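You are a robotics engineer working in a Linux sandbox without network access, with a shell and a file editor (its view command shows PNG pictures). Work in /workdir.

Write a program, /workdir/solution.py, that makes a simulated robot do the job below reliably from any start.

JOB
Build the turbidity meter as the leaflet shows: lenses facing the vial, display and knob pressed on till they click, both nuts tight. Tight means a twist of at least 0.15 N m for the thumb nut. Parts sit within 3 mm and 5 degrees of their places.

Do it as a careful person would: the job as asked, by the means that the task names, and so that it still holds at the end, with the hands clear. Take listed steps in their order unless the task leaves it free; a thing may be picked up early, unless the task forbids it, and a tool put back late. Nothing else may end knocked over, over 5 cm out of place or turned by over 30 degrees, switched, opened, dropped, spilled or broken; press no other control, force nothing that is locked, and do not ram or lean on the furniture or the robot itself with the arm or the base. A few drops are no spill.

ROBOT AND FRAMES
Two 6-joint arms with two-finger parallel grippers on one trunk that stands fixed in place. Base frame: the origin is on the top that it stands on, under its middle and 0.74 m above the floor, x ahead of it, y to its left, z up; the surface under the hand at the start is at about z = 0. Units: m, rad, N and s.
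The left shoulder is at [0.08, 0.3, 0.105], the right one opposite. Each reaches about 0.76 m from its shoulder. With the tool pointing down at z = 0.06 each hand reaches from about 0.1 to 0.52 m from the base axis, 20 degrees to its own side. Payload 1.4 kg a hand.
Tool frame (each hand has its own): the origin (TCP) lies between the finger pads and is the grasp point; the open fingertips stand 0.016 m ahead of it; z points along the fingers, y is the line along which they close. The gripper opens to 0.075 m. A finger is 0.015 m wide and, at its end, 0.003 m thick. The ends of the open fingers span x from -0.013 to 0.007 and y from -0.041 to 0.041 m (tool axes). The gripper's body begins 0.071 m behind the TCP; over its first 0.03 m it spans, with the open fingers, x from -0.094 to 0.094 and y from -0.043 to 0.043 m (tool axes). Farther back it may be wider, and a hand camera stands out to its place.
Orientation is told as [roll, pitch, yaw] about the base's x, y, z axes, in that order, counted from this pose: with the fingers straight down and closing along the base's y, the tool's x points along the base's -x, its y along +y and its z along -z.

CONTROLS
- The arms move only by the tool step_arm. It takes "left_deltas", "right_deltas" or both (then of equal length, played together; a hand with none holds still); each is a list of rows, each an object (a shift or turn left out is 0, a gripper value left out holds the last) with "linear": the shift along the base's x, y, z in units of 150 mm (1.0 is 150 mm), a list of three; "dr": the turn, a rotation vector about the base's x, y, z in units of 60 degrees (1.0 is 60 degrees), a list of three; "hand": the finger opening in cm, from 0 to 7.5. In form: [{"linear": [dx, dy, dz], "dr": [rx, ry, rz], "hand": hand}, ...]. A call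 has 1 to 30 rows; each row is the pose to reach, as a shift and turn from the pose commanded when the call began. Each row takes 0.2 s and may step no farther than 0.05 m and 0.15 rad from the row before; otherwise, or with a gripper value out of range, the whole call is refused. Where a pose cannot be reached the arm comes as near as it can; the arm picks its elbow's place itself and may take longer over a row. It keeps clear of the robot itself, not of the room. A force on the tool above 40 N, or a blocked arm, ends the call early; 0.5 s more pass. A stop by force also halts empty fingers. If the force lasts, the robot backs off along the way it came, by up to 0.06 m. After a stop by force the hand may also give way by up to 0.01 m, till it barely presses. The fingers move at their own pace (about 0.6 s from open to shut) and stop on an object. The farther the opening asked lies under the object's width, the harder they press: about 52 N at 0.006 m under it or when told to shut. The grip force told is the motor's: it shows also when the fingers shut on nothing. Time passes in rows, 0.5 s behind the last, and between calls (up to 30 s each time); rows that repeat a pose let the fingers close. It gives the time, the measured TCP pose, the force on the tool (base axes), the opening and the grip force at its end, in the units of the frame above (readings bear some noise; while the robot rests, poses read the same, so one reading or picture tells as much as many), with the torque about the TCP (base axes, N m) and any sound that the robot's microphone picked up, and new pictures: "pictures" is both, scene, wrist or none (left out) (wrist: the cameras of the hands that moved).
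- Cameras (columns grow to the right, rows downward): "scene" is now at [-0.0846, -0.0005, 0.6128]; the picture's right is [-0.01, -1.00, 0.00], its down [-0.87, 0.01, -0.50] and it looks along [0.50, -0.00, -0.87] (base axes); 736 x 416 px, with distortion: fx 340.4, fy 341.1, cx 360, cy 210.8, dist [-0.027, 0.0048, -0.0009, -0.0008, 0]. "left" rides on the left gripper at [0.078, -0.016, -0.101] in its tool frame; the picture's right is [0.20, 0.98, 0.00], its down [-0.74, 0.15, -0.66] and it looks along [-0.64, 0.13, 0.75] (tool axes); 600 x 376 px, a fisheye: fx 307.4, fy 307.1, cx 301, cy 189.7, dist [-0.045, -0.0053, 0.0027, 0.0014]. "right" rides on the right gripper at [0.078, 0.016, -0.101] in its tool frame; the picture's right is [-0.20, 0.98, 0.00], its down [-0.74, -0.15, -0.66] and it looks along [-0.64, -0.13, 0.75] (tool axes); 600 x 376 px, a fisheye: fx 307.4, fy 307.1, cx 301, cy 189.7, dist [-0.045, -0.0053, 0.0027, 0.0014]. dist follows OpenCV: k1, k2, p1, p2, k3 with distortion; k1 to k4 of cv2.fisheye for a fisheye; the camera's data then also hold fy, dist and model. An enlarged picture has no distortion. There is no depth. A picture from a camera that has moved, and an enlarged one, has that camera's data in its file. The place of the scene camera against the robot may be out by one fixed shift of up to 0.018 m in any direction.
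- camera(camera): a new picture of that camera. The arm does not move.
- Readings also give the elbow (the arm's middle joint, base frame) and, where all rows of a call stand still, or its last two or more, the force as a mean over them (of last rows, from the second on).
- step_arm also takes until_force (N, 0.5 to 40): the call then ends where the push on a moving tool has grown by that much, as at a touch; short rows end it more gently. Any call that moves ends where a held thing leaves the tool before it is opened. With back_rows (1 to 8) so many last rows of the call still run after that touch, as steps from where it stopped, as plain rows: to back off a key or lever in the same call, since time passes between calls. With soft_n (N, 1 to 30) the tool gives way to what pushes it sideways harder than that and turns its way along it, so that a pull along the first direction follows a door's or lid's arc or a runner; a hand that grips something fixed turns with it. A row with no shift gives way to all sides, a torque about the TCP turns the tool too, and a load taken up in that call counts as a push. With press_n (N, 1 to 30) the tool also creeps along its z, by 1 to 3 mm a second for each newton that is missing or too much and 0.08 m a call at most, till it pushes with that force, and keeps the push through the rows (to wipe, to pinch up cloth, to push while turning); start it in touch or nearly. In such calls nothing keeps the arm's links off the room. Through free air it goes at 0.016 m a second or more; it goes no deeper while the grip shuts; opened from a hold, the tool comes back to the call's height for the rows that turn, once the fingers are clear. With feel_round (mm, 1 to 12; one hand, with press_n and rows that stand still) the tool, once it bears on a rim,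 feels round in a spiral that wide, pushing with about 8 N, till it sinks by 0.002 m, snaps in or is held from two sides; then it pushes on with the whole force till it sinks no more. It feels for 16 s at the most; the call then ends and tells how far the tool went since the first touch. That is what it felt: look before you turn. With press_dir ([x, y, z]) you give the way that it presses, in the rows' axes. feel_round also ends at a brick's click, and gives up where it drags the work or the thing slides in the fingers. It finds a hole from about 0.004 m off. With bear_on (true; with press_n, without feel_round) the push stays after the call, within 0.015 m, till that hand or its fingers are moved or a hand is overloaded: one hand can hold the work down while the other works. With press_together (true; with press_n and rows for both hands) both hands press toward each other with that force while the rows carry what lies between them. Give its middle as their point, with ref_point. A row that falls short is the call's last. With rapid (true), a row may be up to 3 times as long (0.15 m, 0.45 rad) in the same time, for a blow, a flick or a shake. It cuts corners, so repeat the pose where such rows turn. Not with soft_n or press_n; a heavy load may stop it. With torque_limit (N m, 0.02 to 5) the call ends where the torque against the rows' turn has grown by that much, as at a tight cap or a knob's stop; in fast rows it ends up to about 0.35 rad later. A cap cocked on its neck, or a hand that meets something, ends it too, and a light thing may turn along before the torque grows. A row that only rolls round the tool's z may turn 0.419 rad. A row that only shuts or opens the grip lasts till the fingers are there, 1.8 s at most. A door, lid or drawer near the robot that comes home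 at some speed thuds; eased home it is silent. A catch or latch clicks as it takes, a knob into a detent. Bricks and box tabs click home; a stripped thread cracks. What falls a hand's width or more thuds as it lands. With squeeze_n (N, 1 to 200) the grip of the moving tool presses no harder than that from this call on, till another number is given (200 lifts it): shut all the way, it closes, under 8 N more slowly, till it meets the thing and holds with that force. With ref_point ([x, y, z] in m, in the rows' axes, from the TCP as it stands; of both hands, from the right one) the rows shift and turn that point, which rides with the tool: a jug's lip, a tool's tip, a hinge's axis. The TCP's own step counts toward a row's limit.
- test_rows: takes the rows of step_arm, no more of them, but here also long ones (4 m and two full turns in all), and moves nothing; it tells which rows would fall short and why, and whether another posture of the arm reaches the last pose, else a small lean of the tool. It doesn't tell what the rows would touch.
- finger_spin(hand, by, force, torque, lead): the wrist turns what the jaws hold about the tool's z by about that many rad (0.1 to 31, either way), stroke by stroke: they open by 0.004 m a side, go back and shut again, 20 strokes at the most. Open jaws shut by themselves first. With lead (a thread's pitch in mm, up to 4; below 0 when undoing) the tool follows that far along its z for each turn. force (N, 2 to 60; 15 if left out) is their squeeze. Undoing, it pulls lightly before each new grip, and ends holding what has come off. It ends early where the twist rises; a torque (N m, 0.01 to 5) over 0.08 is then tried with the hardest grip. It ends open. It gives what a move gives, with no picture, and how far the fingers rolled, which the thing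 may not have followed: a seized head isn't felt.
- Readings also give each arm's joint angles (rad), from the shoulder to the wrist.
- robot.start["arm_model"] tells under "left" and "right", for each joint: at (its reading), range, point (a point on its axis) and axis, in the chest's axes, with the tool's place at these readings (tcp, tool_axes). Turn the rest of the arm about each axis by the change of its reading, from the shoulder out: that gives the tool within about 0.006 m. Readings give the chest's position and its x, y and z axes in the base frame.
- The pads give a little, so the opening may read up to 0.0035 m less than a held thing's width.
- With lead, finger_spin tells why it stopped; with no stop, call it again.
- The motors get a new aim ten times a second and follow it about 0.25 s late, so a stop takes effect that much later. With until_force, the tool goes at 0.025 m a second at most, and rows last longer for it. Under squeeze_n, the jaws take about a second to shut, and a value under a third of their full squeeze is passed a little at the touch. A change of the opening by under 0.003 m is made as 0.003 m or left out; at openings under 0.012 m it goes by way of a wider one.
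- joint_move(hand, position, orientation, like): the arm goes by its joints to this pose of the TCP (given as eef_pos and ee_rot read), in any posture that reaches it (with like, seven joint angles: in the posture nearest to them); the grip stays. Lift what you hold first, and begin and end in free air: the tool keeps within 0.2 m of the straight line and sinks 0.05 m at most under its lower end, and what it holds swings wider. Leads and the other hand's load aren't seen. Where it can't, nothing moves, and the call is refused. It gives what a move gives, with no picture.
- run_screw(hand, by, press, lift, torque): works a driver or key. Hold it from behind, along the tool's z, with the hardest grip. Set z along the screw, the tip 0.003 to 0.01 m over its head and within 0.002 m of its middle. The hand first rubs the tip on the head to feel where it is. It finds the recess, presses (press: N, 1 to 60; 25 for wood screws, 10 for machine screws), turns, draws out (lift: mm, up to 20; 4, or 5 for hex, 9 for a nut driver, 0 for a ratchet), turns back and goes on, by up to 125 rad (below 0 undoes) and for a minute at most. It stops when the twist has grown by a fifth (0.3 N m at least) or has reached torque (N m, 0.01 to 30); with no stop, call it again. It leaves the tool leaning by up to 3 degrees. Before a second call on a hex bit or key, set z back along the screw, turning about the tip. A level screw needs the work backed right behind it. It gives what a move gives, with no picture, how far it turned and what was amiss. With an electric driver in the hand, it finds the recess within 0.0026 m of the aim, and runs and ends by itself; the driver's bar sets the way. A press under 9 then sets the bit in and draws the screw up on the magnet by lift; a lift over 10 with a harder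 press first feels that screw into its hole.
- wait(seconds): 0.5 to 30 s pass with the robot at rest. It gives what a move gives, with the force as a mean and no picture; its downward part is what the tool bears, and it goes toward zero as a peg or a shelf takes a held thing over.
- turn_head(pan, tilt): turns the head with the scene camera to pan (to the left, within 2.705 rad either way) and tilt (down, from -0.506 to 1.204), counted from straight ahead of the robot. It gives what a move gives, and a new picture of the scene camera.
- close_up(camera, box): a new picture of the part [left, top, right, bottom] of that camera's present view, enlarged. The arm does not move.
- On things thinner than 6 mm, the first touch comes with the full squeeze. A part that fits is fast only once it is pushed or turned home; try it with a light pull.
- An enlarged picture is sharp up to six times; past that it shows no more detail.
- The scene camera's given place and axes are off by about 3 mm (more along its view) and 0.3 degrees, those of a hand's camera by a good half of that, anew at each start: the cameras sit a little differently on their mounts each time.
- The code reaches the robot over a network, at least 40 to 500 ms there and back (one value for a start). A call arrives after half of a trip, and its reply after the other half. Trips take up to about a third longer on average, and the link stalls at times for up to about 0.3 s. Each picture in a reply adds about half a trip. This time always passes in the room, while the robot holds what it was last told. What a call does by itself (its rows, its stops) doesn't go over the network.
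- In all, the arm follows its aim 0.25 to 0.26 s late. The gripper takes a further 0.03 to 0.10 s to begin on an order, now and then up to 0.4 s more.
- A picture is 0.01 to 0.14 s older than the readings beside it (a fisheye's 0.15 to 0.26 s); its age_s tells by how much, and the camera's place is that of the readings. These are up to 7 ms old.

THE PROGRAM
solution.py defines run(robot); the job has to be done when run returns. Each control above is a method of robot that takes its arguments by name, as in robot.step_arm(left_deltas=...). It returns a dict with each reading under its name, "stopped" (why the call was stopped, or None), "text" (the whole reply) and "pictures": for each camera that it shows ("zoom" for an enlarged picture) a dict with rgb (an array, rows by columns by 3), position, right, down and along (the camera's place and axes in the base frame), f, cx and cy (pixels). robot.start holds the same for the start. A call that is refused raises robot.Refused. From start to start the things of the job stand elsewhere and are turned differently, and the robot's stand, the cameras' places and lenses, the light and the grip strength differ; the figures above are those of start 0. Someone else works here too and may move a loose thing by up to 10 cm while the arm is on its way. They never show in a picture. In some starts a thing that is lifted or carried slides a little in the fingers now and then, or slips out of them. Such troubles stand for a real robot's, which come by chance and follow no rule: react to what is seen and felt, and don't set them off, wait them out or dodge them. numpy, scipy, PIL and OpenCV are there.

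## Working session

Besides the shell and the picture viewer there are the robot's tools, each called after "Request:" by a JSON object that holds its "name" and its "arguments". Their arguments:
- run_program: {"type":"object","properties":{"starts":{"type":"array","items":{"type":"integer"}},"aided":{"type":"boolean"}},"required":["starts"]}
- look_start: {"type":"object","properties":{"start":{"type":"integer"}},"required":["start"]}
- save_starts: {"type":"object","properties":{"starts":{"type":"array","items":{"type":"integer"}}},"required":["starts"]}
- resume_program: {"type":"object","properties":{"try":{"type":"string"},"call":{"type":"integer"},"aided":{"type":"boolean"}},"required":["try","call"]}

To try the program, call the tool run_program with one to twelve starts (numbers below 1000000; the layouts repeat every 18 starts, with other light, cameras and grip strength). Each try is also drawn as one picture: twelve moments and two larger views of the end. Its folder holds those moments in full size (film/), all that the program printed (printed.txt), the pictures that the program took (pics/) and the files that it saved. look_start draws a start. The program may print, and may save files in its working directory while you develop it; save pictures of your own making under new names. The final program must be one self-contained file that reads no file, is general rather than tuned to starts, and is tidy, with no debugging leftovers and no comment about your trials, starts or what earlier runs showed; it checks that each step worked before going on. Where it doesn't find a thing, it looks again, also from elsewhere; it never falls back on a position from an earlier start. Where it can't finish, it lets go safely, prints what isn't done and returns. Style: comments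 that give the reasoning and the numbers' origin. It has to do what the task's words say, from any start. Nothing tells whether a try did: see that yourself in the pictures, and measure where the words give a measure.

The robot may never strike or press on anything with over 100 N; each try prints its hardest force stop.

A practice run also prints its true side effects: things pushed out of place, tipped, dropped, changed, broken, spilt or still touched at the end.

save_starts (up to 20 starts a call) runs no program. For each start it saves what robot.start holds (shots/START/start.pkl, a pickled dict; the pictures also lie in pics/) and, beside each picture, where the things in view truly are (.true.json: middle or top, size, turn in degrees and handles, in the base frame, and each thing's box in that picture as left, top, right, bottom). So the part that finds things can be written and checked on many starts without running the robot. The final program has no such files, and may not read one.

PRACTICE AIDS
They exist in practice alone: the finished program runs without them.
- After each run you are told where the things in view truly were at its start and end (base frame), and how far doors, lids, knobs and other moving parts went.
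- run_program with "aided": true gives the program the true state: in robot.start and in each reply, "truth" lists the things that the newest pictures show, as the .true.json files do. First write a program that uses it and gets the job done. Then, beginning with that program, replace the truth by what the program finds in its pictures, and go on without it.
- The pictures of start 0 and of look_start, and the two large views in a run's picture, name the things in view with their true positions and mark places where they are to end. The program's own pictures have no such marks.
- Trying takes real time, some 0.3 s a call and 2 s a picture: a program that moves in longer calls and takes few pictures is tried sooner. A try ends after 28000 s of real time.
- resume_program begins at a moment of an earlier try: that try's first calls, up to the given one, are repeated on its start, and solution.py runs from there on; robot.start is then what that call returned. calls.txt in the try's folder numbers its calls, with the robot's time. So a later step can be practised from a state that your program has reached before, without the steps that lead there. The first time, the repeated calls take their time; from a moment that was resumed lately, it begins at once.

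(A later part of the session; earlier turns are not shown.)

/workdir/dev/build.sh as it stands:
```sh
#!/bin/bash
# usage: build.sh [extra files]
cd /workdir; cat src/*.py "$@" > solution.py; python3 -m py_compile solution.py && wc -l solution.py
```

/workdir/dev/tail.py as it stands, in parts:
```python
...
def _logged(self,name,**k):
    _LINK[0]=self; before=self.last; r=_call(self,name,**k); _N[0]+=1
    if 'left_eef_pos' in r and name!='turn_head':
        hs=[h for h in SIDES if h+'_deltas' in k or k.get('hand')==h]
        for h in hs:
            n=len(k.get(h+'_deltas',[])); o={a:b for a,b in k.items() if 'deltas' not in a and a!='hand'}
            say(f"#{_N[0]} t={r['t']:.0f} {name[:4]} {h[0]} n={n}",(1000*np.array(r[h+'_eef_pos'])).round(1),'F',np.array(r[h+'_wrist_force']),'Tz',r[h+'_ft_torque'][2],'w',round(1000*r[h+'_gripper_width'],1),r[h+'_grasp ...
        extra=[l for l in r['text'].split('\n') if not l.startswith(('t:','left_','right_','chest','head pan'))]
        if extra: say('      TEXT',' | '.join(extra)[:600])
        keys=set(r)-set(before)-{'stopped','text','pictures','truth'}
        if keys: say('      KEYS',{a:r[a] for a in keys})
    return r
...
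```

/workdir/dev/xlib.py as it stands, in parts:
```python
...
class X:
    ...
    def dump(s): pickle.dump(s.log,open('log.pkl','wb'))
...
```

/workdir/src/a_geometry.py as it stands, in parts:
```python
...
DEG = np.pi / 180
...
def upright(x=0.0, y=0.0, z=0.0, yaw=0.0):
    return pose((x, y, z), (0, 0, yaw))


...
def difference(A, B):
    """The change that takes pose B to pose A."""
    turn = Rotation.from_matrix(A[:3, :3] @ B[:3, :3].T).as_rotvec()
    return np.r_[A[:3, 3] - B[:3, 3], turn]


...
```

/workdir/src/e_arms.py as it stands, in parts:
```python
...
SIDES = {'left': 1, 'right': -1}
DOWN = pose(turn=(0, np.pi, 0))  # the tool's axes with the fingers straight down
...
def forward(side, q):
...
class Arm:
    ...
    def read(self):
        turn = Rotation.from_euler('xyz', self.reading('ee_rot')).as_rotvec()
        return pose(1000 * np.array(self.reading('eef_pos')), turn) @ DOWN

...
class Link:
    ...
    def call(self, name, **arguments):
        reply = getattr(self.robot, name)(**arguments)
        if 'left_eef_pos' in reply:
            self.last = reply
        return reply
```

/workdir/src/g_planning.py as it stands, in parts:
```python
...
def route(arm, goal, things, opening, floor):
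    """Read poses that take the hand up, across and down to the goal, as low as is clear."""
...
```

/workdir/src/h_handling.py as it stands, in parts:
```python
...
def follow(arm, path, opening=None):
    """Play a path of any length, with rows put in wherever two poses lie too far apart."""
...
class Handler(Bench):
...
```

```bash
cd /workdir; awk '/===== block/,/===== beam/' runs/008_start0/log.txt | cut -c1-170 | head -150
```

```text
===== block left
#9 t=27 step l n=28 [298.8 331.5  82.8] F [1.2 0.9 0.8] Tz 0.0 w 58.0 0.1  
      TEXT left joints allow a turn about the tool's z of: [2.793, -1.571]
      KEYS {"left joints allow a turn about the tool's z of": [2.793, -1.571]}
#10 t=28 step l n=1 [297.1 331.9  56.5] F [1.4 1.7 0.6] Tz 0.01 w 58.0 0.1  
      TEXT left joints allow a turn about the tool's z of: [2.793, -1.571]
   fit1 block q=0.90 n=260 d [-1.17  2.73  1.83 -1.45 -0.82 -0.39] sd [0.26 0.2  0.36 0.63 0.38 0.23] 0.1s
   fit2 hood q=0.90 n=168 d [-1.06 -0.73  2.15 -0.72 -0.21  0.53] sd [0.51 0.33 0.44 0.25 0.3  3.08] 0.0s
   fit3 beam q=0.90 n=248 d [-0.09 -1.87 -0.28  0.08  0.26  0.38] sd [0.34 0.29 0.42 0.23 0.24 0.99] 0.0s
#12 t=30 step l n=5 [295.6 335.6  36.6] F [ 0.  -0.2  0. ] Tz -0.04 w 58.0 0.0  
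      TEXT left joints allow a turn about the tool's z of: [2.793, -1.571]
#13 t=31 step l n=5 [297.  334.2  36.7] F [0.4 0.3 0.7] Tz 0.01 w 58.0 0.0  
      TEXT left joints allow a turn about the tool's z of: [2.793, -1.571]
#14 t=33 step l n=5 [298.4 333.9  37.5] F [-0.1  0.2  0.1] Tz 0.0 w 58.0 0.0  
      TEXT left joints allow a turn about the tool's z of: [2.793, -1.571]
#15 t=35 step l n=5 [296.8 333.1  37.3] F [ 0.2  1.1 -0.8] Tz -0.01 w 58.0 0.0  
      TEXT left joints allow a turn about the tool's z of: [2.793, -1.571]
   fit4 block q=0.85 n=260 d [ 1.11 -0.21 -1.13  0.1   0.36 -0.07] sd [0.1  0.06 0.13 0.19 0.13 0.08] 0.0s
#17 t=36 step l n=2 [296.5 332.8  22.6] F [ 0.7 -0.5  1. ] Tz 0.03 w 58.0 0.1  
      TEXT left joints allow a turn about the tool's z of: [2.793, -1.571]
#18 t=37 step l n=1 [296.4 332.   22.3] F [ 0.9 -0.2  1.1] Tz -0.02 w 45.5 27.1 {'squeeze_n': 25} 
      TEXT left joints allow a turn about the tool's z of: [2.793, -1.571]
      KEYS {'left_mean force': [0.68, 0.18, 0.89], 'right_mean force': [0.09, -0.24, -0.12]}
grip [-0.64  0.61 -0.19 -0.02  0.05  0.32]
#19 t=38 step l n=1 [294.1 331.1  30.8] F [-1.6  0.  -2.3] Tz -0.06 w 45.5 26.7  
      TEXT left joints allow a turn about the tool's z of: [2.793, -1.571]
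   fit5 block q=0.83 n=260 d [-0.74  0.25 -0.16  0.19  0.03 -0.44] sd [0.11 0.07 0.12 0.21 0.13 0.09] 0.0s
grip [-1.38  0.25 -0.36  0.17  0.08 -0.12]
#21 t=43 step l n=21 [152.  121.1  58. ] F [0.3 0.5 1.9] Tz -0.01 w 45.5 27.1  
      TEXT left joints allow a turn about the tool's z of: [2.967, -1.396]
   fit6 group q=0.55 n=319 d [ 4.86 -1.13 -0.94  0.68 -0.03  0.46] sd [0.07 0.05 0.12 0.07 0.06 0.04] 0.2s
   fit7 block q=0.79 n=260 d [-0.62 -0.11  1.51 -0.08 -4.11 -0.06] sd [0.11 0.06 0.12 0.19 0.15 0.09] 0.0s
#24 t=45 step l n=5 [145.7 123.7  45.2] F [-0.3  2.7  0.1] Tz -0.02 w 45.5 26.9  
      TEXT left joints allow a turn about the tool's z of: [2.793, -1.396]
#25 t=47 step l n=5 [144.  122.7  44.7] F [0.1 0.6 0. ] Tz -0.01 w 45.5 26.8  
      TEXT left joints allow a turn about the tool's z of: [2.793, -1.396]
#26 t=48 step l n=5 [145.2 123.3  44.2] F [ 1.   0.  -0.5] Tz -0.04 w 45.5 26.6  
      TEXT left joints allow a turn about the tool's z of: [2.793, -1.396]
#27 t=50 step l n=5 [145.1 123.4  45.1] F [ 0.5 -0.1 -0.1] Tz -0.02 w 45.5 27.0  
      TEXT left joints allow a turn about the tool's z of: [2.793, -1.396]
   fit8 group q=0.60 n=339 d [ 1.07  0.35 -0.26  0.31  0.52 -0.07] sd [0.07 0.05 0.11 0.06 0.05 0.04] 0.1s
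   fit9 block q=0.80 n=260 d [-0.34  0.1   0.32 -0.07 -0.39 -0.01] sd [0.11 0.06 0.12 0.19 0.15 0.09] 0.0s
  MISS [ 0.87 -0.44 -0.85 -0.01 -0.64  0.13]
#30 t=52 step l n=5 [145.1 123.6  46.5] F [ 0.5  0.1 -0.5] Tz 0.0 w 45.5 27.0  
      TEXT left joints allow a turn about the tool's z of: [2.793, -1.396]
#31 t=53 step l n=5 [142.9 125.6  44.7] F [ 0.6 -0.5 -0.3] Tz -0.01 w 45.5 27.1  
      TEXT left joints allow a turn about the tool's z of: [2.793, -1.571]
#32 t=55 step l n=5 [145.9 122.   46.7] F [ 1.2 -0.1  0.6] Tz -0.06 w 45.5 27.0  
      TEXT left joints allow a turn about the tool's z of: [2.793, -1.571]
#33 t=57 step l n=5 [145.3 124.6  46.2] F [ 0.4 -1.6 -0.2] Tz 0.01 w 45.5 27.0  
      TEXT left joints allow a turn about the tool's z of: [2.793, -1.571]
   fit10 group q=0.59 n=334 d [-0.46  0.41 -0.58  0.09  0.04 -0.1 ] sd [0.07 0.05 0.11 0.06 0.05 0.04] 0.1s
   fit11 block q=0.76 n=260 d [-0.17  0.03  0.19 -0.09 -0.15  0.02] sd [0.12 0.07 0.13 0.19 0.16 0.09] 0.1s
  MISS [ 0.36  0.7  -0.37  0.2  -0.39 -0.08]
#36 t=59 step l n=5 [144.5 123.8  46. ] F [ 0.6 -0.2 -0.6] Tz -0.04 w 45.5 27.1  
      TEXT left joints allow a turn about the tool's z of: [2.793, -1.571]
#37 t=61 step l n=5 [144.9 124.   46.3] F [-0.4 -0.4  0.6] Tz 0.03 w 45.0 21.1  
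      TEXT left joints allow a turn about the tool's z of: [2.793, -1.571]
   fit12 group q=0.59 n=329 d [ 0.07 -0.34  0.09 -0.02  0.02  0.1 ] sd [0.07 0.06 0.11 0.06 0.05 0.04] 0.2s
   fit13 block q=0.33 n=260 d [ 0.58 -0.94  1.45 -0.32 -2.06  0.08] sd [0.13 0.08 0.18 0.24 0.22 0.13] 0.1s
  MISS [-0.07  0.27 -0.15  0.13  0.07  0.01]
#40 t=62 step l n=1 [145.  123.4  46. ] F [-0.3  1.   2.9] Tz 0.02 w 45.0 21.2  
      TEXT left joints allow a turn about the tool's z of: [2.793, -1.571]
    cmd -5.0 over seat [ 0.03 -0.34  7.07  0.08  0.1   0.01]
#41 t=63 step l n=1 [144.9 123.3  46. ] F [2.2 0.1 4.9] Tz 0.01 w 45.0 21.7  
      TEXT left joints allow a turn about the tool's z of: [2.793, -1.571]
    cmd -2.5 over seat [-0.05 -0.44  7.07  0.06  0.05  0.01]
#42 t=64 step l n=1 [144.6 123.3  45.9] F [ 1.2 -1.3  7.2] Tz -0.03 w 45.0 21.0  
      TEXT left joints allow a turn about the tool's z of: [2.793, -1.396]
    cmd 0.0 over seat [-0.38 -0.48  6.98 -0.05  0.09  0.02]
#43 t=64 step l n=1 [144.7 123.4  45.8] F [0.3 0.3 9.3] Tz 0.01 w 45.0 21.0  
      TEXT left joints allow a turn about the tool's z of: [2.793, -1.571]
    cmd 2.0 over seat [-0.28 -0.37  6.89 -0.05  0.1   0.02]
#44 t=65 step l n=1 [144.7 123.3  45.7] F [ 1.9 -0.8 11.9] Tz -0.02 w 45.0 21.0  
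      TEXT left joints allow a turn about the tool's z of: [2.793, -1.571]
    cmd 4.0 over seat [-0.28 -0.47  6.8  -0.05  0.1   0.02]
#45 t=66 step l n=1 [144.6 123.4  45.8] F [ 1.3 -0.2  9.1] Tz -0.03 w 45.0 21.3  
      TEXT left joints allow a turn about the tool's z of: [2.793, -1.571]
#46 t=67 step l n=1 [144.5 124.2  46.1] F [-0.8  0.4  0.4] Tz -0.01 w 52.0 0.0  
      TEXT left joints allow a turn about the tool's z of: [2.793, -1.571]
      KEYS {'left_mean force': [-0.35, 0.21, -0.25], 'right_mean force': [0.21, -0.36, 0.4]}
#47 t=68 step l n=2 [143.1 126.2  64.5] F [ 0.  -0.9 -0.6] Tz -0.02 w 52.0 0.1  
      TEXT left joints allow a turn about the tool's z of: [2.793, -1.571]
   fit14 group q=0.77 n=260 d [ 1.61  1.71 -0.97  0.02  0.08 -0.15] sd [0.21 0.11 0.25 0.19 0.12 0.08] 0.1s
   fit15 block q=0.78 n=260 d [-0.08 -0.37 -0.19 -0.12  0.78 -0.2 ] sd [0.16 0.1  0.17 0.3  0.2  0.11] 0.0s
   SEATED block [ 0.1  -0.37  0.19  0.13  0.78  0.19]
choices [('left', 8.1, np.float64(0.34), np.float64(3.0))]
===== lamp left
#50 t=74 step l n=23 [331.  128.1  74.3] F [ 1.  -1.9  0.2] Tz 0.0 w 19.0 0.1  
      TEXT left joints allow a turn about the tool's z of: [3.84, -0.349]
   fit16 cover q=0.77 n=205 d [-2.57  1.74  2.41  0.06  0.17 -0.7 ] sd [0.29 0.32 0.34 0.19 0.19 0.19] 0.2s
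   fit17 group q=0.81 n=260 d [ 0.84 -1.17 -0.66 -0.08  0.19 -0.29] sd [0.12 0.25 0.27 0.13 0.18 0.08] 0.2s
   fit18 lamp q=0.79 n=165 d [-0.85  0.89  0.05 -0.05 -0.05 -1.45] sd [0.2  0.09 0.27 0.14 0.19 0.51] 0.1s
   fit19 scatter q=0.93 n=136 d [-0.76  0.51  0.   -0.01 -0.04  0.49] sd [0.25 0.3  0.32 0.15 0.18 0.79] 0.1s
   fit20 hood q=0.50 n=76 d [-1.36 -5.51 -0.71  0.08 -0.06  1.02] sd [0.71 0.26 0.42 0.15 0.18 3.  ] 0.0s
   fit21 beam q=0.83 n=81 d [-0.31  0.75 -0.12 -0.02 -0.04 -0.79] sd [0.52 0.13 0.37 0.14 0.18 0.95] 0.0s
#52 t=76 step l n=5 [330.5 132.3  52. ] F [ 0.   0.2 -0.5] Tz 0.02 w 19.0 0.2  
      TEXT left joints allow a turn about the tool's z of: [3.84, -0.349]
#53 t=78 step l n=5 [330.  130.8  50.2] F [-0.6 -0.1  0.4] Tz 0.0 w 19.0 0.0  
      TEXT left joints allow a turn about the tool's z of: [3.84, -0.349]
   fit22 lamp q=0.77 n=162 d [ 1.62  0.37 -0.66 -0.14  0.21  1.8 ] sd [0.25 0.07 0.38 0.11 0.19 0.22] 0.0s
#55 t=80 step l n=5 [328.3 129.8  51.4] F [-0.8 -0.7  0.5] Tz -0.02 w 19.0 0.0  
      TEXT left joints allow a turn about the tool's z of: [3.84, -0.349]
#56 t=81 step l n=5 [329.  129.2  51. ] F [-0.1  0.6  0.6] Tz 0.0 w 19.0 0.1  
      TEXT left joints allow a turn about the tool's z of: [3.84, -0.349]
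   fit23 lamp q=0.78 n=163 d [ 0.4   0.3  -0.32 -0.03  0.13  0.1 ] sd [0.22 0.06 0.35 0.11 0.18 0.18] 0.0s
#58 t=83 step l n=3 [328.8 129.   33.5] F [ 0.1 -0.2  0.8] Tz -0.03 w 19.0 0.0  
      TEXT left joints allow a turn about the tool's z of: [3.84, -0.349]
#59 t=85 step l n=1 [328.8 129.5  32.1] F [-0.6  0.8 -0.1] Tz -0.02 w 7.3 25.5 {'squeeze_n': 25} 
      TEXT left joints allow a turn about the tool's z of: [3.84, -0.349]
      KEYS {'left_mean force': [-0.55, 0.42, 0.18], 'right_mean force': [0.03, -0.07, 0.04]}
grip [-0.05  0.24 -1.44  0.18 -0.06  0.18]
#60 t=85 step l n=1 [327.1 130.3  40.3] F [ 0.3 -0.6 -1.1] Tz 0.03 w 7.3 25.6  
      TEXT left joints allow a turn about the tool's z of: [3.84, -0.349]
   fit24 lamp q=0.87 n=101 d [-0.12  0.06 -0.7   0.13  0.11 -0.66] sd [0.2  0.07 0.34 0.12 0.21 0.3 ] 0.0s
grip [-0.17  0.06 -2.14  0.31  0.04 -0.48]
#62 t=92 step l n=28 [166.7 114.   83.4] F [ 1.  -0.1 -1.2] Tz 0.04 w 7.3 24.4  
      TEXT left joints allow a turn about the tool's z of: [2.443, -1.92]
#63 t=96 step l n=17 [123.5 127.5  83.1] F [-0.1 -1.2 -0.4] Tz 0.0 w 7.3 24.6  
      TEXT left joints allow a turn about the tool's z of: [1.396, -2.967]
   fit25 group q=0.77 n=486 d [-1.31  1.14  0.06 -0.02 -0.08  0.24] sd [0.08 0.07 0.13 0.11 0.11 0.06] 0.2s
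   fit26 block q=0.75 n=252 d [ 0.03  0.01 -0.    0.08  0.    0.16] sd [0.05 0.04 0.05 0.09 0.09 0.09] 0.0s
   fit27 lamp q=0.79 n=118 d [ 0.41 -0.07  0.67 -0.49 -2.87 -0.16] sd [0.15 0.06 0.24 0.11 0.2  0.23] 0.0s
#66 t=98 step l n=5 [123.2 124.8  72.7] F [ 0.  -0.7  0. ] Tz -0.02 w 7.3 24.8  
      TEXT left joints allow a turn about the tool's z of: [1.396, -2.967]
#67 t=100 step l n=5 [124.9 125.1  70.9] F [ 0.3  0.4 -0.4] Tz 0.0 w 7.3 24.8  
      TEXT left joints allow a turn about the tool's z of: [1.396, -2.967]
#68 t=101 step l n=5 [122.8 124.4  70.2] F [ 0.3  0.8 -0.1] Tz 0.0 w 7.3 24.5  
      TEXT left joints allow a turn about the tool's z of: [1.396, -2.967]
#69 t=103 step l n=5 [123.6 124.7  71.9] F [ 0.5  0.4 -0.2] Tz -0.03 w 7.3 24.3  
      TEXT left joints allow a turn about the tool's z of: [1.396, -2.967]
   fit28 group q=0.71 n=464 d [ 0.65  0.15 -0.34  0.23  0.08 -0.05] sd [0.08 0.07 0.12 0.1  0.11 0.06] 0.1s
   fit29 block q=0.75 n=247 d [-0.03  0.09 -0.01  0.06  0.01  0.04] sd [0.05 0.04 0.05 0.09 0.09 0.09] 0.0s
   fit30 lamp q=0.79 n=116 d [-0.24  0.12  0.33 -0.06  0.21 -0.03] sd [0.15 0.06 0.24 0.11 0.2  0.23] 0.0s
  MISS [-0.52 -0.4  -0.04 -0.1  -0.56 -0.14]
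#72 t=105 step l n=5 [125.4 124.7  71.6] F [-0.2  0.4  0.7] Tz -0.02 w 7.3 24.8  
      TEXT left joints allow a turn about the tool's z of: [1.396, -2.967]
#73 t=106 step l n=5 [124.1 125.   72.3] F [-0.2  0.4  0. ] Tz -0.02 w 7.3 24.3  
      TEXT left joints allow a turn about the tool's z of: [1.396, -2.967]
#74 t=108 step l n=5 [124.6 125.4  71.2] F [0.1 0.1 0.4] Tz -0.04 w 7.3 24.8  
      TEXT left joints allow a turn about the tool's z of: [1.396, -2.967]
#75 t=110 step l n=5 [123.2 125.5  70.6] F [0.3 0.  0.1] Tz 0.0 w 7.3 24.1  
      TEXT left joints allow a turn about the tool's z of: [1.396, -2.967]
   fit31 group q=0.76 n=463 d [ 0.26 -0.28  0.19  0.11  0.03 -0.13] sd [0.08 0.07 0.11 0.1  0.11 0.06] 0.1s
   fit32 block q=0.76 n=242 d [-0.03  0.01 -0.01  0.06 -0.01 -0.05] sd [0.05 0.04 0.05 0.09 0.09 0.09] 0.0s
   fit33 lamp q=0.82 n=112 d [-0.14  0.04  0.26 -0.    0.1   0.01] sd [0.15 0.06 0.23 0.11 0.2  0.23] 0.0s
  MISS [-1.13  0.31 -1.45  0.34 -0.02  0.09]
#78 t=112 step l n=5 [125.  124.8  73.1] F [ 0.7 -0.2 -0.3] Tz 0.02 w 7.3 24.5  
      TEXT left joints allow a turn about the tool's z of: [1.396, -2.967]
#79 t=113 step l n=5 [124.5 125.   71.7] F [-0.5 -0.2  0.6] Tz -0.01 w 7.3 24.9  
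```

```bash
cd /workdir; for s in 0 8; do grep -E "=====|MISS|SEATED|pressed|TEXT|KEYS|Error|Trouble|choices|^grip|cmd (0|4)" runs/008_start$s/log.txt | cut -c1-150; done | head -120; tail -15 runs/008_start0/log.txt
```

```text
      TEXT left joints allow a turn about the tool's z of: [2.094, -2.094]
      KEYS {"left joints allow a turn about the tool's z of": [2.094, -2.094]}
      TEXT left joints allow a turn about the tool's z of: [2.094, -2.094]
      TEXT right joints allow a turn about the tool's z of: [2.094, -2.094]
      KEYS {"right joints allow a turn about the tool's z of": [2.094, -2.094]}
      TEXT right joints allow a turn about the tool's z of: [2.094, -2.094]
choices [('left', 46, np.float64(0.42), np.float64(3.0))]
===== block left
      TEXT left joints allow a turn about the tool's z of: [2.793, -1.571]
      KEYS {"left joints allow a turn about the tool's z of": [2.793, -1.571]}
      TEXT left joints allow a turn about the tool's z of: [2.793, -1.571]
      TEXT left joints allow a turn about the tool's z of: [2.793, -1.571]
      TEXT left joints allow a turn about the tool's z of: [2.793, -1.571]
      TEXT left joints allow a turn about the tool's z of: [2.793, -1.571]
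      TEXT left joints allow a turn about the tool's z of: [2.793, -1.571]
      TEXT left joints allow a turn about the tool's z of: [2.793, -1.571]
      TEXT left joints allow a turn about the tool's z of: [2.793, -1.571]
      KEYS {'left_mean force': [0.68, 0.18, 0.89], 'right_mean force': [0.09, -0.24, -0.12]}
grip [-0.64  0.61 -0.19 -0.02  0.05  0.32]
      TEXT left joints allow a turn about the tool's z of: [2.793, -1.571]
grip [-1.38  0.25 -0.36  0.17  0.08 -0.12]
      TEXT left joints allow a turn about the tool's z of: [2.967, -1.396]
      TEXT left joints allow a turn about the tool's z of: [2.793, -1.396]
      TEXT left joints allow a turn about the tool's z of: [2.793, -1.396]
      TEXT left joints allow a turn about the tool's z of: [2.793, -1.396]
      TEXT left joints allow a turn about the tool's z of: [2.793, -1.396]
  MISS [ 0.87 -0.44 -0.85 -0.01 -0.64  0.13]
      TEXT left joints allow a turn about the tool's z of: [2.793, -1.396]
      TEXT left joints allow a turn about the tool's z of: [2.793, -1.571]
      TEXT left joints allow a turn about the tool's z of: [2.793, -1.571]
      TEXT left joints allow a turn about the tool's z of: [2.793, -1.571]
  MISS [ 0.36  0.7  -0.37  0.2  -0.39 -0.08]
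      TEXT left joints allow a turn about the tool's z of: [2.793, -1.571]
      TEXT left joints allow a turn about the tool's z of: [2.793, -1.571]
  MISS [-0.07  0.27 -0.15  0.13  0.07  0.01]
      TEXT left joints allow a turn about the tool's z of: [2.793, -1.571]
      TEXT left joints allow a turn about the tool's z of: [2.793, -1.571]
      TEXT left joints allow a turn about the tool's z of: [2.793, -1.396]
    cmd 0.0 over seat [-0.38 -0.48  6.98 -0.05  0.09  0.02]
      TEXT left joints allow a turn about the tool's z of: [2.793, -1.571]
      TEXT left joints allow a turn about the tool's z of: [2.793, -1.571]
    cmd 4.0 over seat [-0.28 -0.47  6.8  -0.05  0.1   0.02]
      TEXT left joints allow a turn about the tool's z of: [2.793, -1.571]
      TEXT left joints allow a turn about the tool's z of: [2.793, -1.571]
      KEYS {'left_mean force': [-0.35, 0.21, -0.25], 'right_mean force': [0.21, -0.36, 0.4]}
      TEXT left joints allow a turn about the tool's z of: [2.793, -1.571]
   SEATED block [ 0.1  -0.37  0.19  0.13  0.78  0.19]
choices [('left', 8.1, np.float64(0.34), np.float64(3.0))]
===== lamp left
      TEXT left joints allow a turn about the tool's z of: [3.84, -0.349]
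      TEXT left joints allow a turn about the tool's z of: [3.84, -0.349]
      TEXT left joints allow a turn about the tool's z of: [3.84, -0.349]
      TEXT left joints allow a turn about the tool's z of: [3.84, -0.349]
      TEXT left joints allow a turn about the tool's z of: [3.84, -0.349]
      TEXT left joints allow a turn about the tool's z of: [3.84, -0.349]
      TEXT left joints allow a turn about the tool's z of: [3.84, -0.349]
      KEYS {'left_mean force': [-0.55, 0.42, 0.18], 'right_mean force': [0.03, -0.07, 0.04]}
grip [-0.05  0.24 -1.44  0.18 -0.06  0.18]
      TEXT left joints allow a turn about the tool's z of: [3.84, -0.349]
grip [-0.17  0.06 -2.14  0.31  0.04 -0.48]
      TEXT left joints allow a turn about the tool's z of: [2.443, -1.92]
      TEXT left joints allow a turn about the tool's z of: [1.396, -2.967]
      TEXT left joints allow a turn about the tool's z of: [1.396, -2.967]
      TEXT left joints allow a turn about the tool's z of: [1.396, -2.967]
      TEXT left joints allow a turn about the tool's z of: [1.396, -2.967]
      TEXT left joints allow a turn about the tool's z of: [1.396, -2.967]
  MISS [-0.52 -0.4  -0.04 -0.1  -0.56 -0.14]
      TEXT left joints allow a turn about the tool's z of: [1.396, -2.967]
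      TEXT left joints allow a turn about the tool's z of: [1.396, -2.967]
      TEXT left joints allow a turn about the tool's z of: [1.396, -2.967]
      TEXT left joints allow a turn about the tool's z of: [1.396, -2.967]
  MISS [-1.13  0.31 -1.45  0.34 -0.02  0.09]
      TEXT left joints allow a turn about the tool's z of: [1.396, -2.967]
      TEXT left joints allow a turn about the tool's z of: [1.396, -2.967]
      TEXT left joints allow a turn about the tool's z of: [1.396, -2.967]
      TEXT left joints allow a turn about the tool's z of: [1.396, -2.967]
  MISS [ 0.81 -1.33  0.56  0.11 -0.02  0.19]
      TEXT left joints allow a turn about the tool's z of: [1.396, -2.967]
      TEXT left joints allow a turn about the tool's z of: [1.396, -2.967]
      TEXT left joints allow a turn about the tool's z of: [1.396, -2.967]
      TEXT left joints allow a turn about the tool's z of: [1.396, -2.967]
  MISS [-0.12 -0.58  0.25 -0.21 -0.26 -0.11]
      TEXT left joints allow a turn about the tool's z of: [1.396, -2.967]
      TEXT left joints allow a turn about the tool's z of: [1.396, -2.967]
      TEXT left joints allow a turn about the tool's z of: [1.396, -2.967]
    cmd 0.0 over seat [-0.3  -0.82  1.09 -0.23 -0.14 -0.1 ]
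      TEXT left joints allow a turn about the tool's z of: [1.396, -2.967]
      TEXT left joints allow a turn about the tool's z of: [1.396, -2.967]
    cmd 4.0 over seat [ 0.21 -0.54  0.8  -0.23 -0.14  0.07]
      TEXT left joints allow a turn about the tool's z of: [1.396, -2.967]
      TEXT left joints allow a turn about the tool's z of: [1.396, -2.967]
      KEYS {'left_mean force': [-0.34, 0.01, 1.25], 'right_mean force': [0.16, -0.09, 0.06]}
      TEXT left joints allow a turn about the tool's z of: [1.396, -2.967]
   SEATED lamp [ 0.31 -0.34 -0.01 -0.18 -0.38 -0.84]
choices [('left', 20, np.float64(0.36), np.float64(2.9)), ('left', 8.1, np.float64(0.36), np.float64(3.0))]
===== beam left
      TEXT left joints allow a turn about the tool's z of: [2.269, -1.92]
      TEXT left joints allow a turn about the tool's z of: [2.618, -1.571]
      TEXT left joints allow a turn about the tool's z of: [2.618, -1.571]
      TEXT left joints allow a turn about the tool's z of: [2.618, -1.571]
      TEXT left joints allow a turn about the tool's z of: [2.618, -1.571]
      TEXT left joints allow a turn about the tool's z of: [2.618, -1.571]
      TEXT left joints allow a turn about the tool's z of: [2.618, -1.571]
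      TEXT left joints allow a turn about the tool's z of: [2.618, -1.571]
      TEXT left joints allow a turn about the tool's z of: [2.618, -1.571]
      TEXT left joints allow a turn about the tool's z of: [2.618, -1.571]
      TEXT left joints allow a turn about the tool's z of: [2.618, -1.571]
      TEXT left joints allow a turn about the tool's z of: [2.618, -1.571]
      TEXT left joints allow a turn about the tool's z of: [2.618, -1.571]
      TEXT left joints allow a turn about the tool's z of: [2.618, -1.571]
      TEXT left joints allow a turn about the tool's z of: [2.618, -1.571]
      TEXT left joints allow a turn about the tool's z of: [2.618, -1.571]
      KEYS {'left_mean force': [-0.38, 0.12, 0.65], 'right_mean force': [0.08, 0.16, -0.12]}
grip [ 0.28  0.8  -0.67 -0.02 -0.19  0.15]
      TEXT left joints allow a turn about the tool's z of: [2.618, -1.571]
grip [ 0.64  0.12 -1.62  0.24 -0.51  0.37]
      TEXT left joints allow a turn about the tool's z of: [2.793, -1.396]
      TEXT left joints allow a turn about the tool's z of: [2.793, -1.396]
      TEXT left joints allow a turn about the tool's z of: [2.793, -1.396]
      TEXT left joints allow a turn about the tool's z of: [2.793, -1.396]
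      TEXT right joints allow a turn about the tool's z of: [2.094, -2.094]
   TRUTH chassis [0.188, 0.105, 0.032] in chassis [ 0. -0. 32.] foot 0.0 yaw 0.0 tilt 0
   TRUTH block [0.143, 0.124, 0.022] in chassis [-48.8  -0.1  22. ] foot 12.5 yaw 0.0 tilt 0
   TRUTH lamp [0.122, 0.127, 0.032] in chassis [-69.3  -5.5  32. ] foot 15.5 yaw 89.0 tilt 0
   TRUTH beam [0.16, 0.11, 0.032] in chassis [-27.7  -6.3  32. ] foot 15.5 yaw -90.0 tilt 0
   TRUTH scatter [0.149, 0.138, 0.032] in chassis [-48.8  15.1  32. ] foot 15.5 yaw -1.0 tilt 0
   TRUTH board [0.205, 0.099, 0.037] in chassis [18.   1.1 37. ] foot 12.5 yaw 0.0 tilt 0
   TRUTH battery [0.251, 0.079, 0.023] in chassis [68.2  0.7 23. ] foot 12.0 yaw -180.0 tilt 0
   TRUTH cover [0.449, 0.11, 0.023] in chassis [238.3 106.6  23. ] foot 0.0 yaw 106.0 tilt 0
   TRUTH vial [0.183, 0.32, 0.031] in chassis [-88.6 196.   31. ] foot 0.0 yaw -111.0 tilt 0
   TRUTH hood [0.458, 0.287, 0.017] in chassis [177.4 273.   17. ] foot 0.0 yaw 93.0 tilt 0
   TRUTH display [0.196, 0.103, 0.04] in chassis [ 8.1  1.3 40. ] foot 33.0 yaw 0.0 tilt 0
   TRUTH nut [0.314, -0.015, 0.009] in chassis [162.9 -61.2   9. ] foot 0.0 yaw 66.0 tilt 0
   TRUTH nut [0.395, -0.331, 0.009] in chassis [ 360.9 -320.5    9. ] foot 0.0 yaw 12.0 tilt 0
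   TRUTH knob [0.356, -0.199, 0.009] in chassis [ 273.4 -214.2    9. ] foot 0.5 yaw -154.0 tilt 0
```

```bash
cd /workdir; python3 - <<'EOF'
s=open('dev/tail.py').read()
s=s.replace("'chest','head pan'))]","'chest','head pan','left joints','right joints'))]")
s=s.replace("keys=set(r)-set(before)-{'stopped','text','pictures','truth'}","keys={a for a in set(r)-set(before)-{'stopped','text','pictures','truth'} if 'allow' not in a and 'mean force' not in a}")
open('dev/tail.py','w').write(s)
EOF
for s in 0 8; do grep -vE "joints allow|mean force" runs/008_start$s/log.txt | grep -E "=====|SEATED|pressed|TEXT|KEYS|Error|Trouble|cmd (0|4)|fit.* (lamp|beam|scatter|block|battery|board|display) q=0.[0-4]" | cut -c1-130; done; grep -vE "joints allow|mean force" runs/008_start0/log.txt | grep -B14 -A3 pressed | cut -c1-130
```

```text
===== block left
   fit13 block q=0.33 n=260 d [ 0.58 -0.94  1.45 -0.32 -2.06  0.08] sd [0.13 0.08 0.18 0.24 0.22 0.13] 0.1s
    cmd 0.0 over seat [-0.38 -0.48  6.98 -0.05  0.09  0.02]
    cmd 4.0 over seat [-0.28 -0.47  6.8  -0.05  0.1   0.02]
   SEATED block [ 0.1  -0.37  0.19  0.13  0.78  0.19]
===== lamp left
    cmd 0.0 over seat [-0.3  -0.82  1.09 -0.23 -0.14 -0.1 ]
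    cmd 4.0 over seat [ 0.21 -0.54  0.8  -0.23 -0.14  0.07]
   SEATED lamp [ 0.31 -0.34 -0.01 -0.18 -0.38 -0.84]
===== beam left
    cmd 0.0 over seat [-0.26 -0.95  1.05 -0.03 -0.11 -0.05]
    cmd 4.0 over seat [-0.26 -1.06  0.85 -0.03 -0.12 -0.05]
   SEATED beam [-0.12 -0.19 -0.06 -0.24  0.47  0.09]
===== scatter left
   fit70 display q=0.23 n=260 d [ 0.54 -1.25  0.19 -0.    0.05  0.54] sd [1.02 0.46 0.56 0.15 0.18 1.9 ] 0.1s
    cmd 0.0 over seat [-0.53 -0.39  1.33  0.25 -0.12 -0.02]
    cmd 4.0 over seat [-0.11 -0.29  1.22  0.27 -0.13 -0.02]
   SEATED scatter [-0.76 -0.46  1.47 -0.03  0.04 -0.51]
===== battery right
    cmd 4.0 over seat [-1.2   0.4  -0.85  0.31  0.07 -0.01]
   SEATED battery [-0.98 -0.17 -0.61 -0.04  2.15  0.38]
===== board right
    cmd 0.0 over seat [-0.44  1.57  4.64  0.41  0.12  0.12]
    cmd 4.0 over seat [-0.14  1.    1.8   0.37  0.01  0.01]
   SEATED board [ 0.21 -0.12  1.46 -0.15  0.59 -0.23]
===== display right
    cmd 0.0 over seat [ 0.35  1.03  6.14  0.4  -0.28 -0.19]
    cmd 4.0 over seat [ 0.45  1.12  5.15  0.4  -0.29 -0.08]
    pressed [-1.16  1.53 -1.15  1.44  0.04  0.11]
   SEATED display [0.12 0.68 3.67 0.37 0.34 0.03]
===== block left
    cmd 0.0 over seat [ 0.61  0.06  4.55 -0.13 -0.06  0.  ]
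    cmd 4.0 over seat [ 1.05  0.1   4.16 -0.25 -0.07  0.06]
   SEATED block [-0.93 -0.18  1.38 -0.02  4.47 -0.12]
===== lamp left
    cmd 0.0 over seat [ 1.24 -0.45  2.34 -0.16  0.19 -0.07]
    cmd 4.0 over seat [ 0.3  -0.94  0.44 -0.35 -0.05 -0.14]
   SEATED lamp [-0.3   0.09  1.05 -0.02  2.2   0.09]
===== beam left
    cmd 0.0 over seat [-0.49 -0.36  0.16 -0.07 -0.07  0.16]
    cmd 4.0 over seat [-0.5  -0.7  -2.49  0.12 -0.04  0.27]
   SEATED beam [ 0.71  0.44 -0.32 -0.69 -2.37  0.87]
===== scatter left
    cmd 0.0 over seat [ 0.4  -0.18  5.2  -0.55 -0.41  0.24]
    cmd 4.0 over seat [-0.66 -0.47  1.01 -0.51 -0.39  0.13]
   SEATED scatter [-0.6   0.8  -0.43  0.11 -0.95 -0.36]
===== battery left
    raise Trouble(f'the {thing.kind} is not where it was')
<run_path>.Trouble: the battery is not where it was
   fit152 board q=0.72 n=201 d [-0.02 -0.17 -0.02  0.06  0.03 -0.35] sd [0.05 0.04 0.05 0.09 0.1  0.11] 0.1s
   fit153 display q=0.79 n=260 d [-0.02 -0.01  0.03 -0.01  0.02  0.05] sd [0.13 0.06 0.16 0.23 0.23 0.15] 0.1s
  MISS [ 0.29  1.17  3.55  0.36 -0.33 -0.17]
#357 t=456 step r n=1 [187.8 117.   66.8] F [-0.4  0.2  0.5] Tz -0.01 w 29.4 25.8  
    cmd -6.0 over seat [ 1.45  1.16  9.45  0.36 -0.34 -0.18]
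#358 t=457 step r n=1 [186.9 116.6  64.4] F [-0.1 -0.4  0.6] Tz -0.01 w 29.4 25.8  
    cmd -3.0 over seat [ 0.53  0.71  7.08  0.3  -0.21 -0.18]
#359 t=458 step r n=1 [186.7 116.9  63.5] F [-0.4  0.3  3.5] Tz 0.0 w 29.4 26.3  
    cmd 0.0 over seat [ 0.35  1.03  6.14  0.4  -0.28 -0.19]
#360 t=459 step r n=1 [186.8 116.8  63.1] F [-0.3  1.1  6. ] Tz 0.0 w 29.4 26.1  
    cmd 2.0 over seat [ 0.45  0.92  5.75  0.4  -0.28 -0.08]
#361 t=459 step r n=1 [186.8 117.   62.5] F [0.9 0.9 6.4] Tz -0.02 w 29.4 25.6  
    cmd 4.0 over seat [ 0.45  1.12  5.15  0.4  -0.29 -0.08]
#362 t=461 step r n=5 [185.3 117.1  56.5] F [-0.6 -2.1 13.3] Tz -0.05 w 29.4 26.2 {'press_n': 25} 
    pressed [-1.16  1.53 -1.15  1.44  0.04  0.11]
#363 t=462 step r n=1 [185.  117.   56.5] F [-0.4 -3.2 10. ] Tz 0.0 w 29.4 25.7  
#364 t=463 step r n=1 [186.5 116.9  44.6] F [-0.1 -2.1  5.8] Tz -0.01 w 35.6 0.4  
#365 t=464 step r n=2 [188.5 118.4  59.3] F [-1.9 -3.6 -1.5] Tz -0.02 w 35.6 0.0  
```

```bash
cd /workdir; cat > dev/e2.py <<'EOF'
def run(robot):
    b=Handler(robot); _LINK[0]=b.link; D=[]
    Q={}; 
    for arm in b.arms:
        T=upright(330,SIDES[arm.side]*130,95,-0.5*SIDES[arm.side])@DOWN
        follow(arm,route(arm,T,[],75,95)); Q[arm.side]=arm.joints
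    cur=np.zeros(6)
    def go(tag,seq):
        nonlocal cur
        k={}
        for arm in b.arms:
            h=arm.side; A=forward(h,Q[h]+cur*DEG); rows=[]
            for s in seq:
                d=difference(forward(h,Q[h]+np.array(s)*DEG),A); rows.append({'linear':(d[:3]/150).tolist(),'dr':(d[3:]/(60*DEG)).tolist()})
            k[h+'_deltas']=rows
        r=b.link.call('step_arm',**k); cur=np.array(seq[-1],float)
        D.append((tag,cur.copy(),[(a.joints-Q[a.side])/DEG for a in b.arms],r['t']))
    s=np.array([1,-1,-1,1,1,-1.]); Z=0*s
    for amp in (0.6,1.5):
        for i in range(6): go(('same',amp),[amp*s,amp*s,amp*s/2,Z,Z])
    for i in range(6): go(('slow',1.5),[1.5*s,1.5*s,s,.75*s,.5*s,.35*s,.2*s,.1*s,Z,Z])
    for i in range(6): go(('fast',1.5),[1.5*s,1.5*s,Z,Z])
    for i in range(3): go(('hold',0),[Z,Z,Z])
    for x in np.r_[np.arange(0,-1.6,-0.1),np.arange(-1.5,0.55,0.1)]: go(('stair',0),[x*s])
    for i in range(8):
        go(('off',0),[(-1)**(i//2)*1.5*s])
        go(('dither',0),[a*(-1)**j*s for j,a in enumerate((1.2,1.0,.8,.65,.5,.4,.3,.2,.1)) for _ in (0,)]+[Z])
    for i in range(8):
        go(('off',0),[(-1)**(i//2)*1.5*s])
        go(('dither2',0),[a*(-1)**j*s for j,a in enumerate((.8,.65,.5,.4,.3,.2,.1)) for _ in (0,1)]+[Z])
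    pickle.dump((D,Q),open('log.pkl','wb'))
EOF
dev/build.sh dev/tail.py dev/e2.py
```

```text
1221 solution.py
```

Request:
{"name": "run_program", "arguments": {"starts": [1], "aided": true}}

```text
start 1: the program ran to its end; ended at 150 s after 98 calls; force stops 0; side effects: none; picture: runs/009_start1/film.png
truly, at the start (base frame, m): meter chassis middle [0.169, 0.059, 0.032], turned -173.0 degrees; optics block middle [0.212, 0.246, 0.01], turned -148.0 degrees; lamp card middle [0.354, 0.188, 0.017], turned -86.0 degrees; beam sensor card middle [0.398, 0.205, 0.017], turned -110.0 degrees; scatter sensor card middle [0.279, 0.274, 0.017], turned -119.0 degrees; main board middle [0.314, -0.284, 0.025], turned -171.0 degrees; battery pack middle [0.215, -0.079, 0.011], turned -67.0 degrees; meter cover middle [0.448, 0.053, 0.023], turned -100.0 degrees; measuring vial middle [0.152, 0.143, 0.031], turned 38.0 degrees; light hood middle [0.525, 0.27, 0.017], turned -16.0 degrees; display module middle [0.323, -0.061, 0.007], turned 41.0 degrees; thumb nut middle [0.287, -0.203, 0.009], turned -1.0 degrees; thumb nut middle [0.36, -0.182, 0.009], turned 111.0 degrees; reading knob middle [0.349, 0.02, 0.009], turned -155.0 degrees; knurled rotor nut middle [0.37, -0.455, 0.007], turned 90.0 degrees; rotor plate middle [0.28, -0.47, 0.004], turned -95.0 degrees
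truly, at the end (base frame, m): meter chassis middle [0.169, 0.059, 0.032], turned -173.0 degrees; optics block middle [0.212, 0.246, 0.01], turned -148.0 degrees; lamp card middle [0.354, 0.188, 0.017], turned -86.0 degrees; beam sensor card middle [0.398, 0.205, 0.017], turned -110.0 degrees; scatter sensor card middle [0.279, 0.274, 0.017], turned -119.0 degrees; main board middle [0.314, -0.284, 0.025], turned -171.0 degrees; battery pack middle [0.215, -0.079, 0.011], turned -67.0 degrees; meter cover middle [0.448, 0.053, 0.023], turned -100.0 degrees; measuring vial middle [0.152, 0.143, 0.031], turned 38.0 degrees; light hood middle [0.525, 0.27, 0.017], turned -16.0 degrees; display module middle [0.323, -0.061, 0.007], turned 41.0 degrees; thumb nut middle [0.287, -0.203, 0.009], turned -1.0 degrees; thumb nut middle [0.36, -0.182, 0.009], turned 111.0 degrees; reading knob middle [0.349, 0.02, 0.009], turned -155.0 degrees; meter leaflet middle [0.623, 0.018, 0.133], turned -90.0 degrees; knurled rotor nut middle [0.37, -0.455, 0.007], turned 90.0 degrees
```

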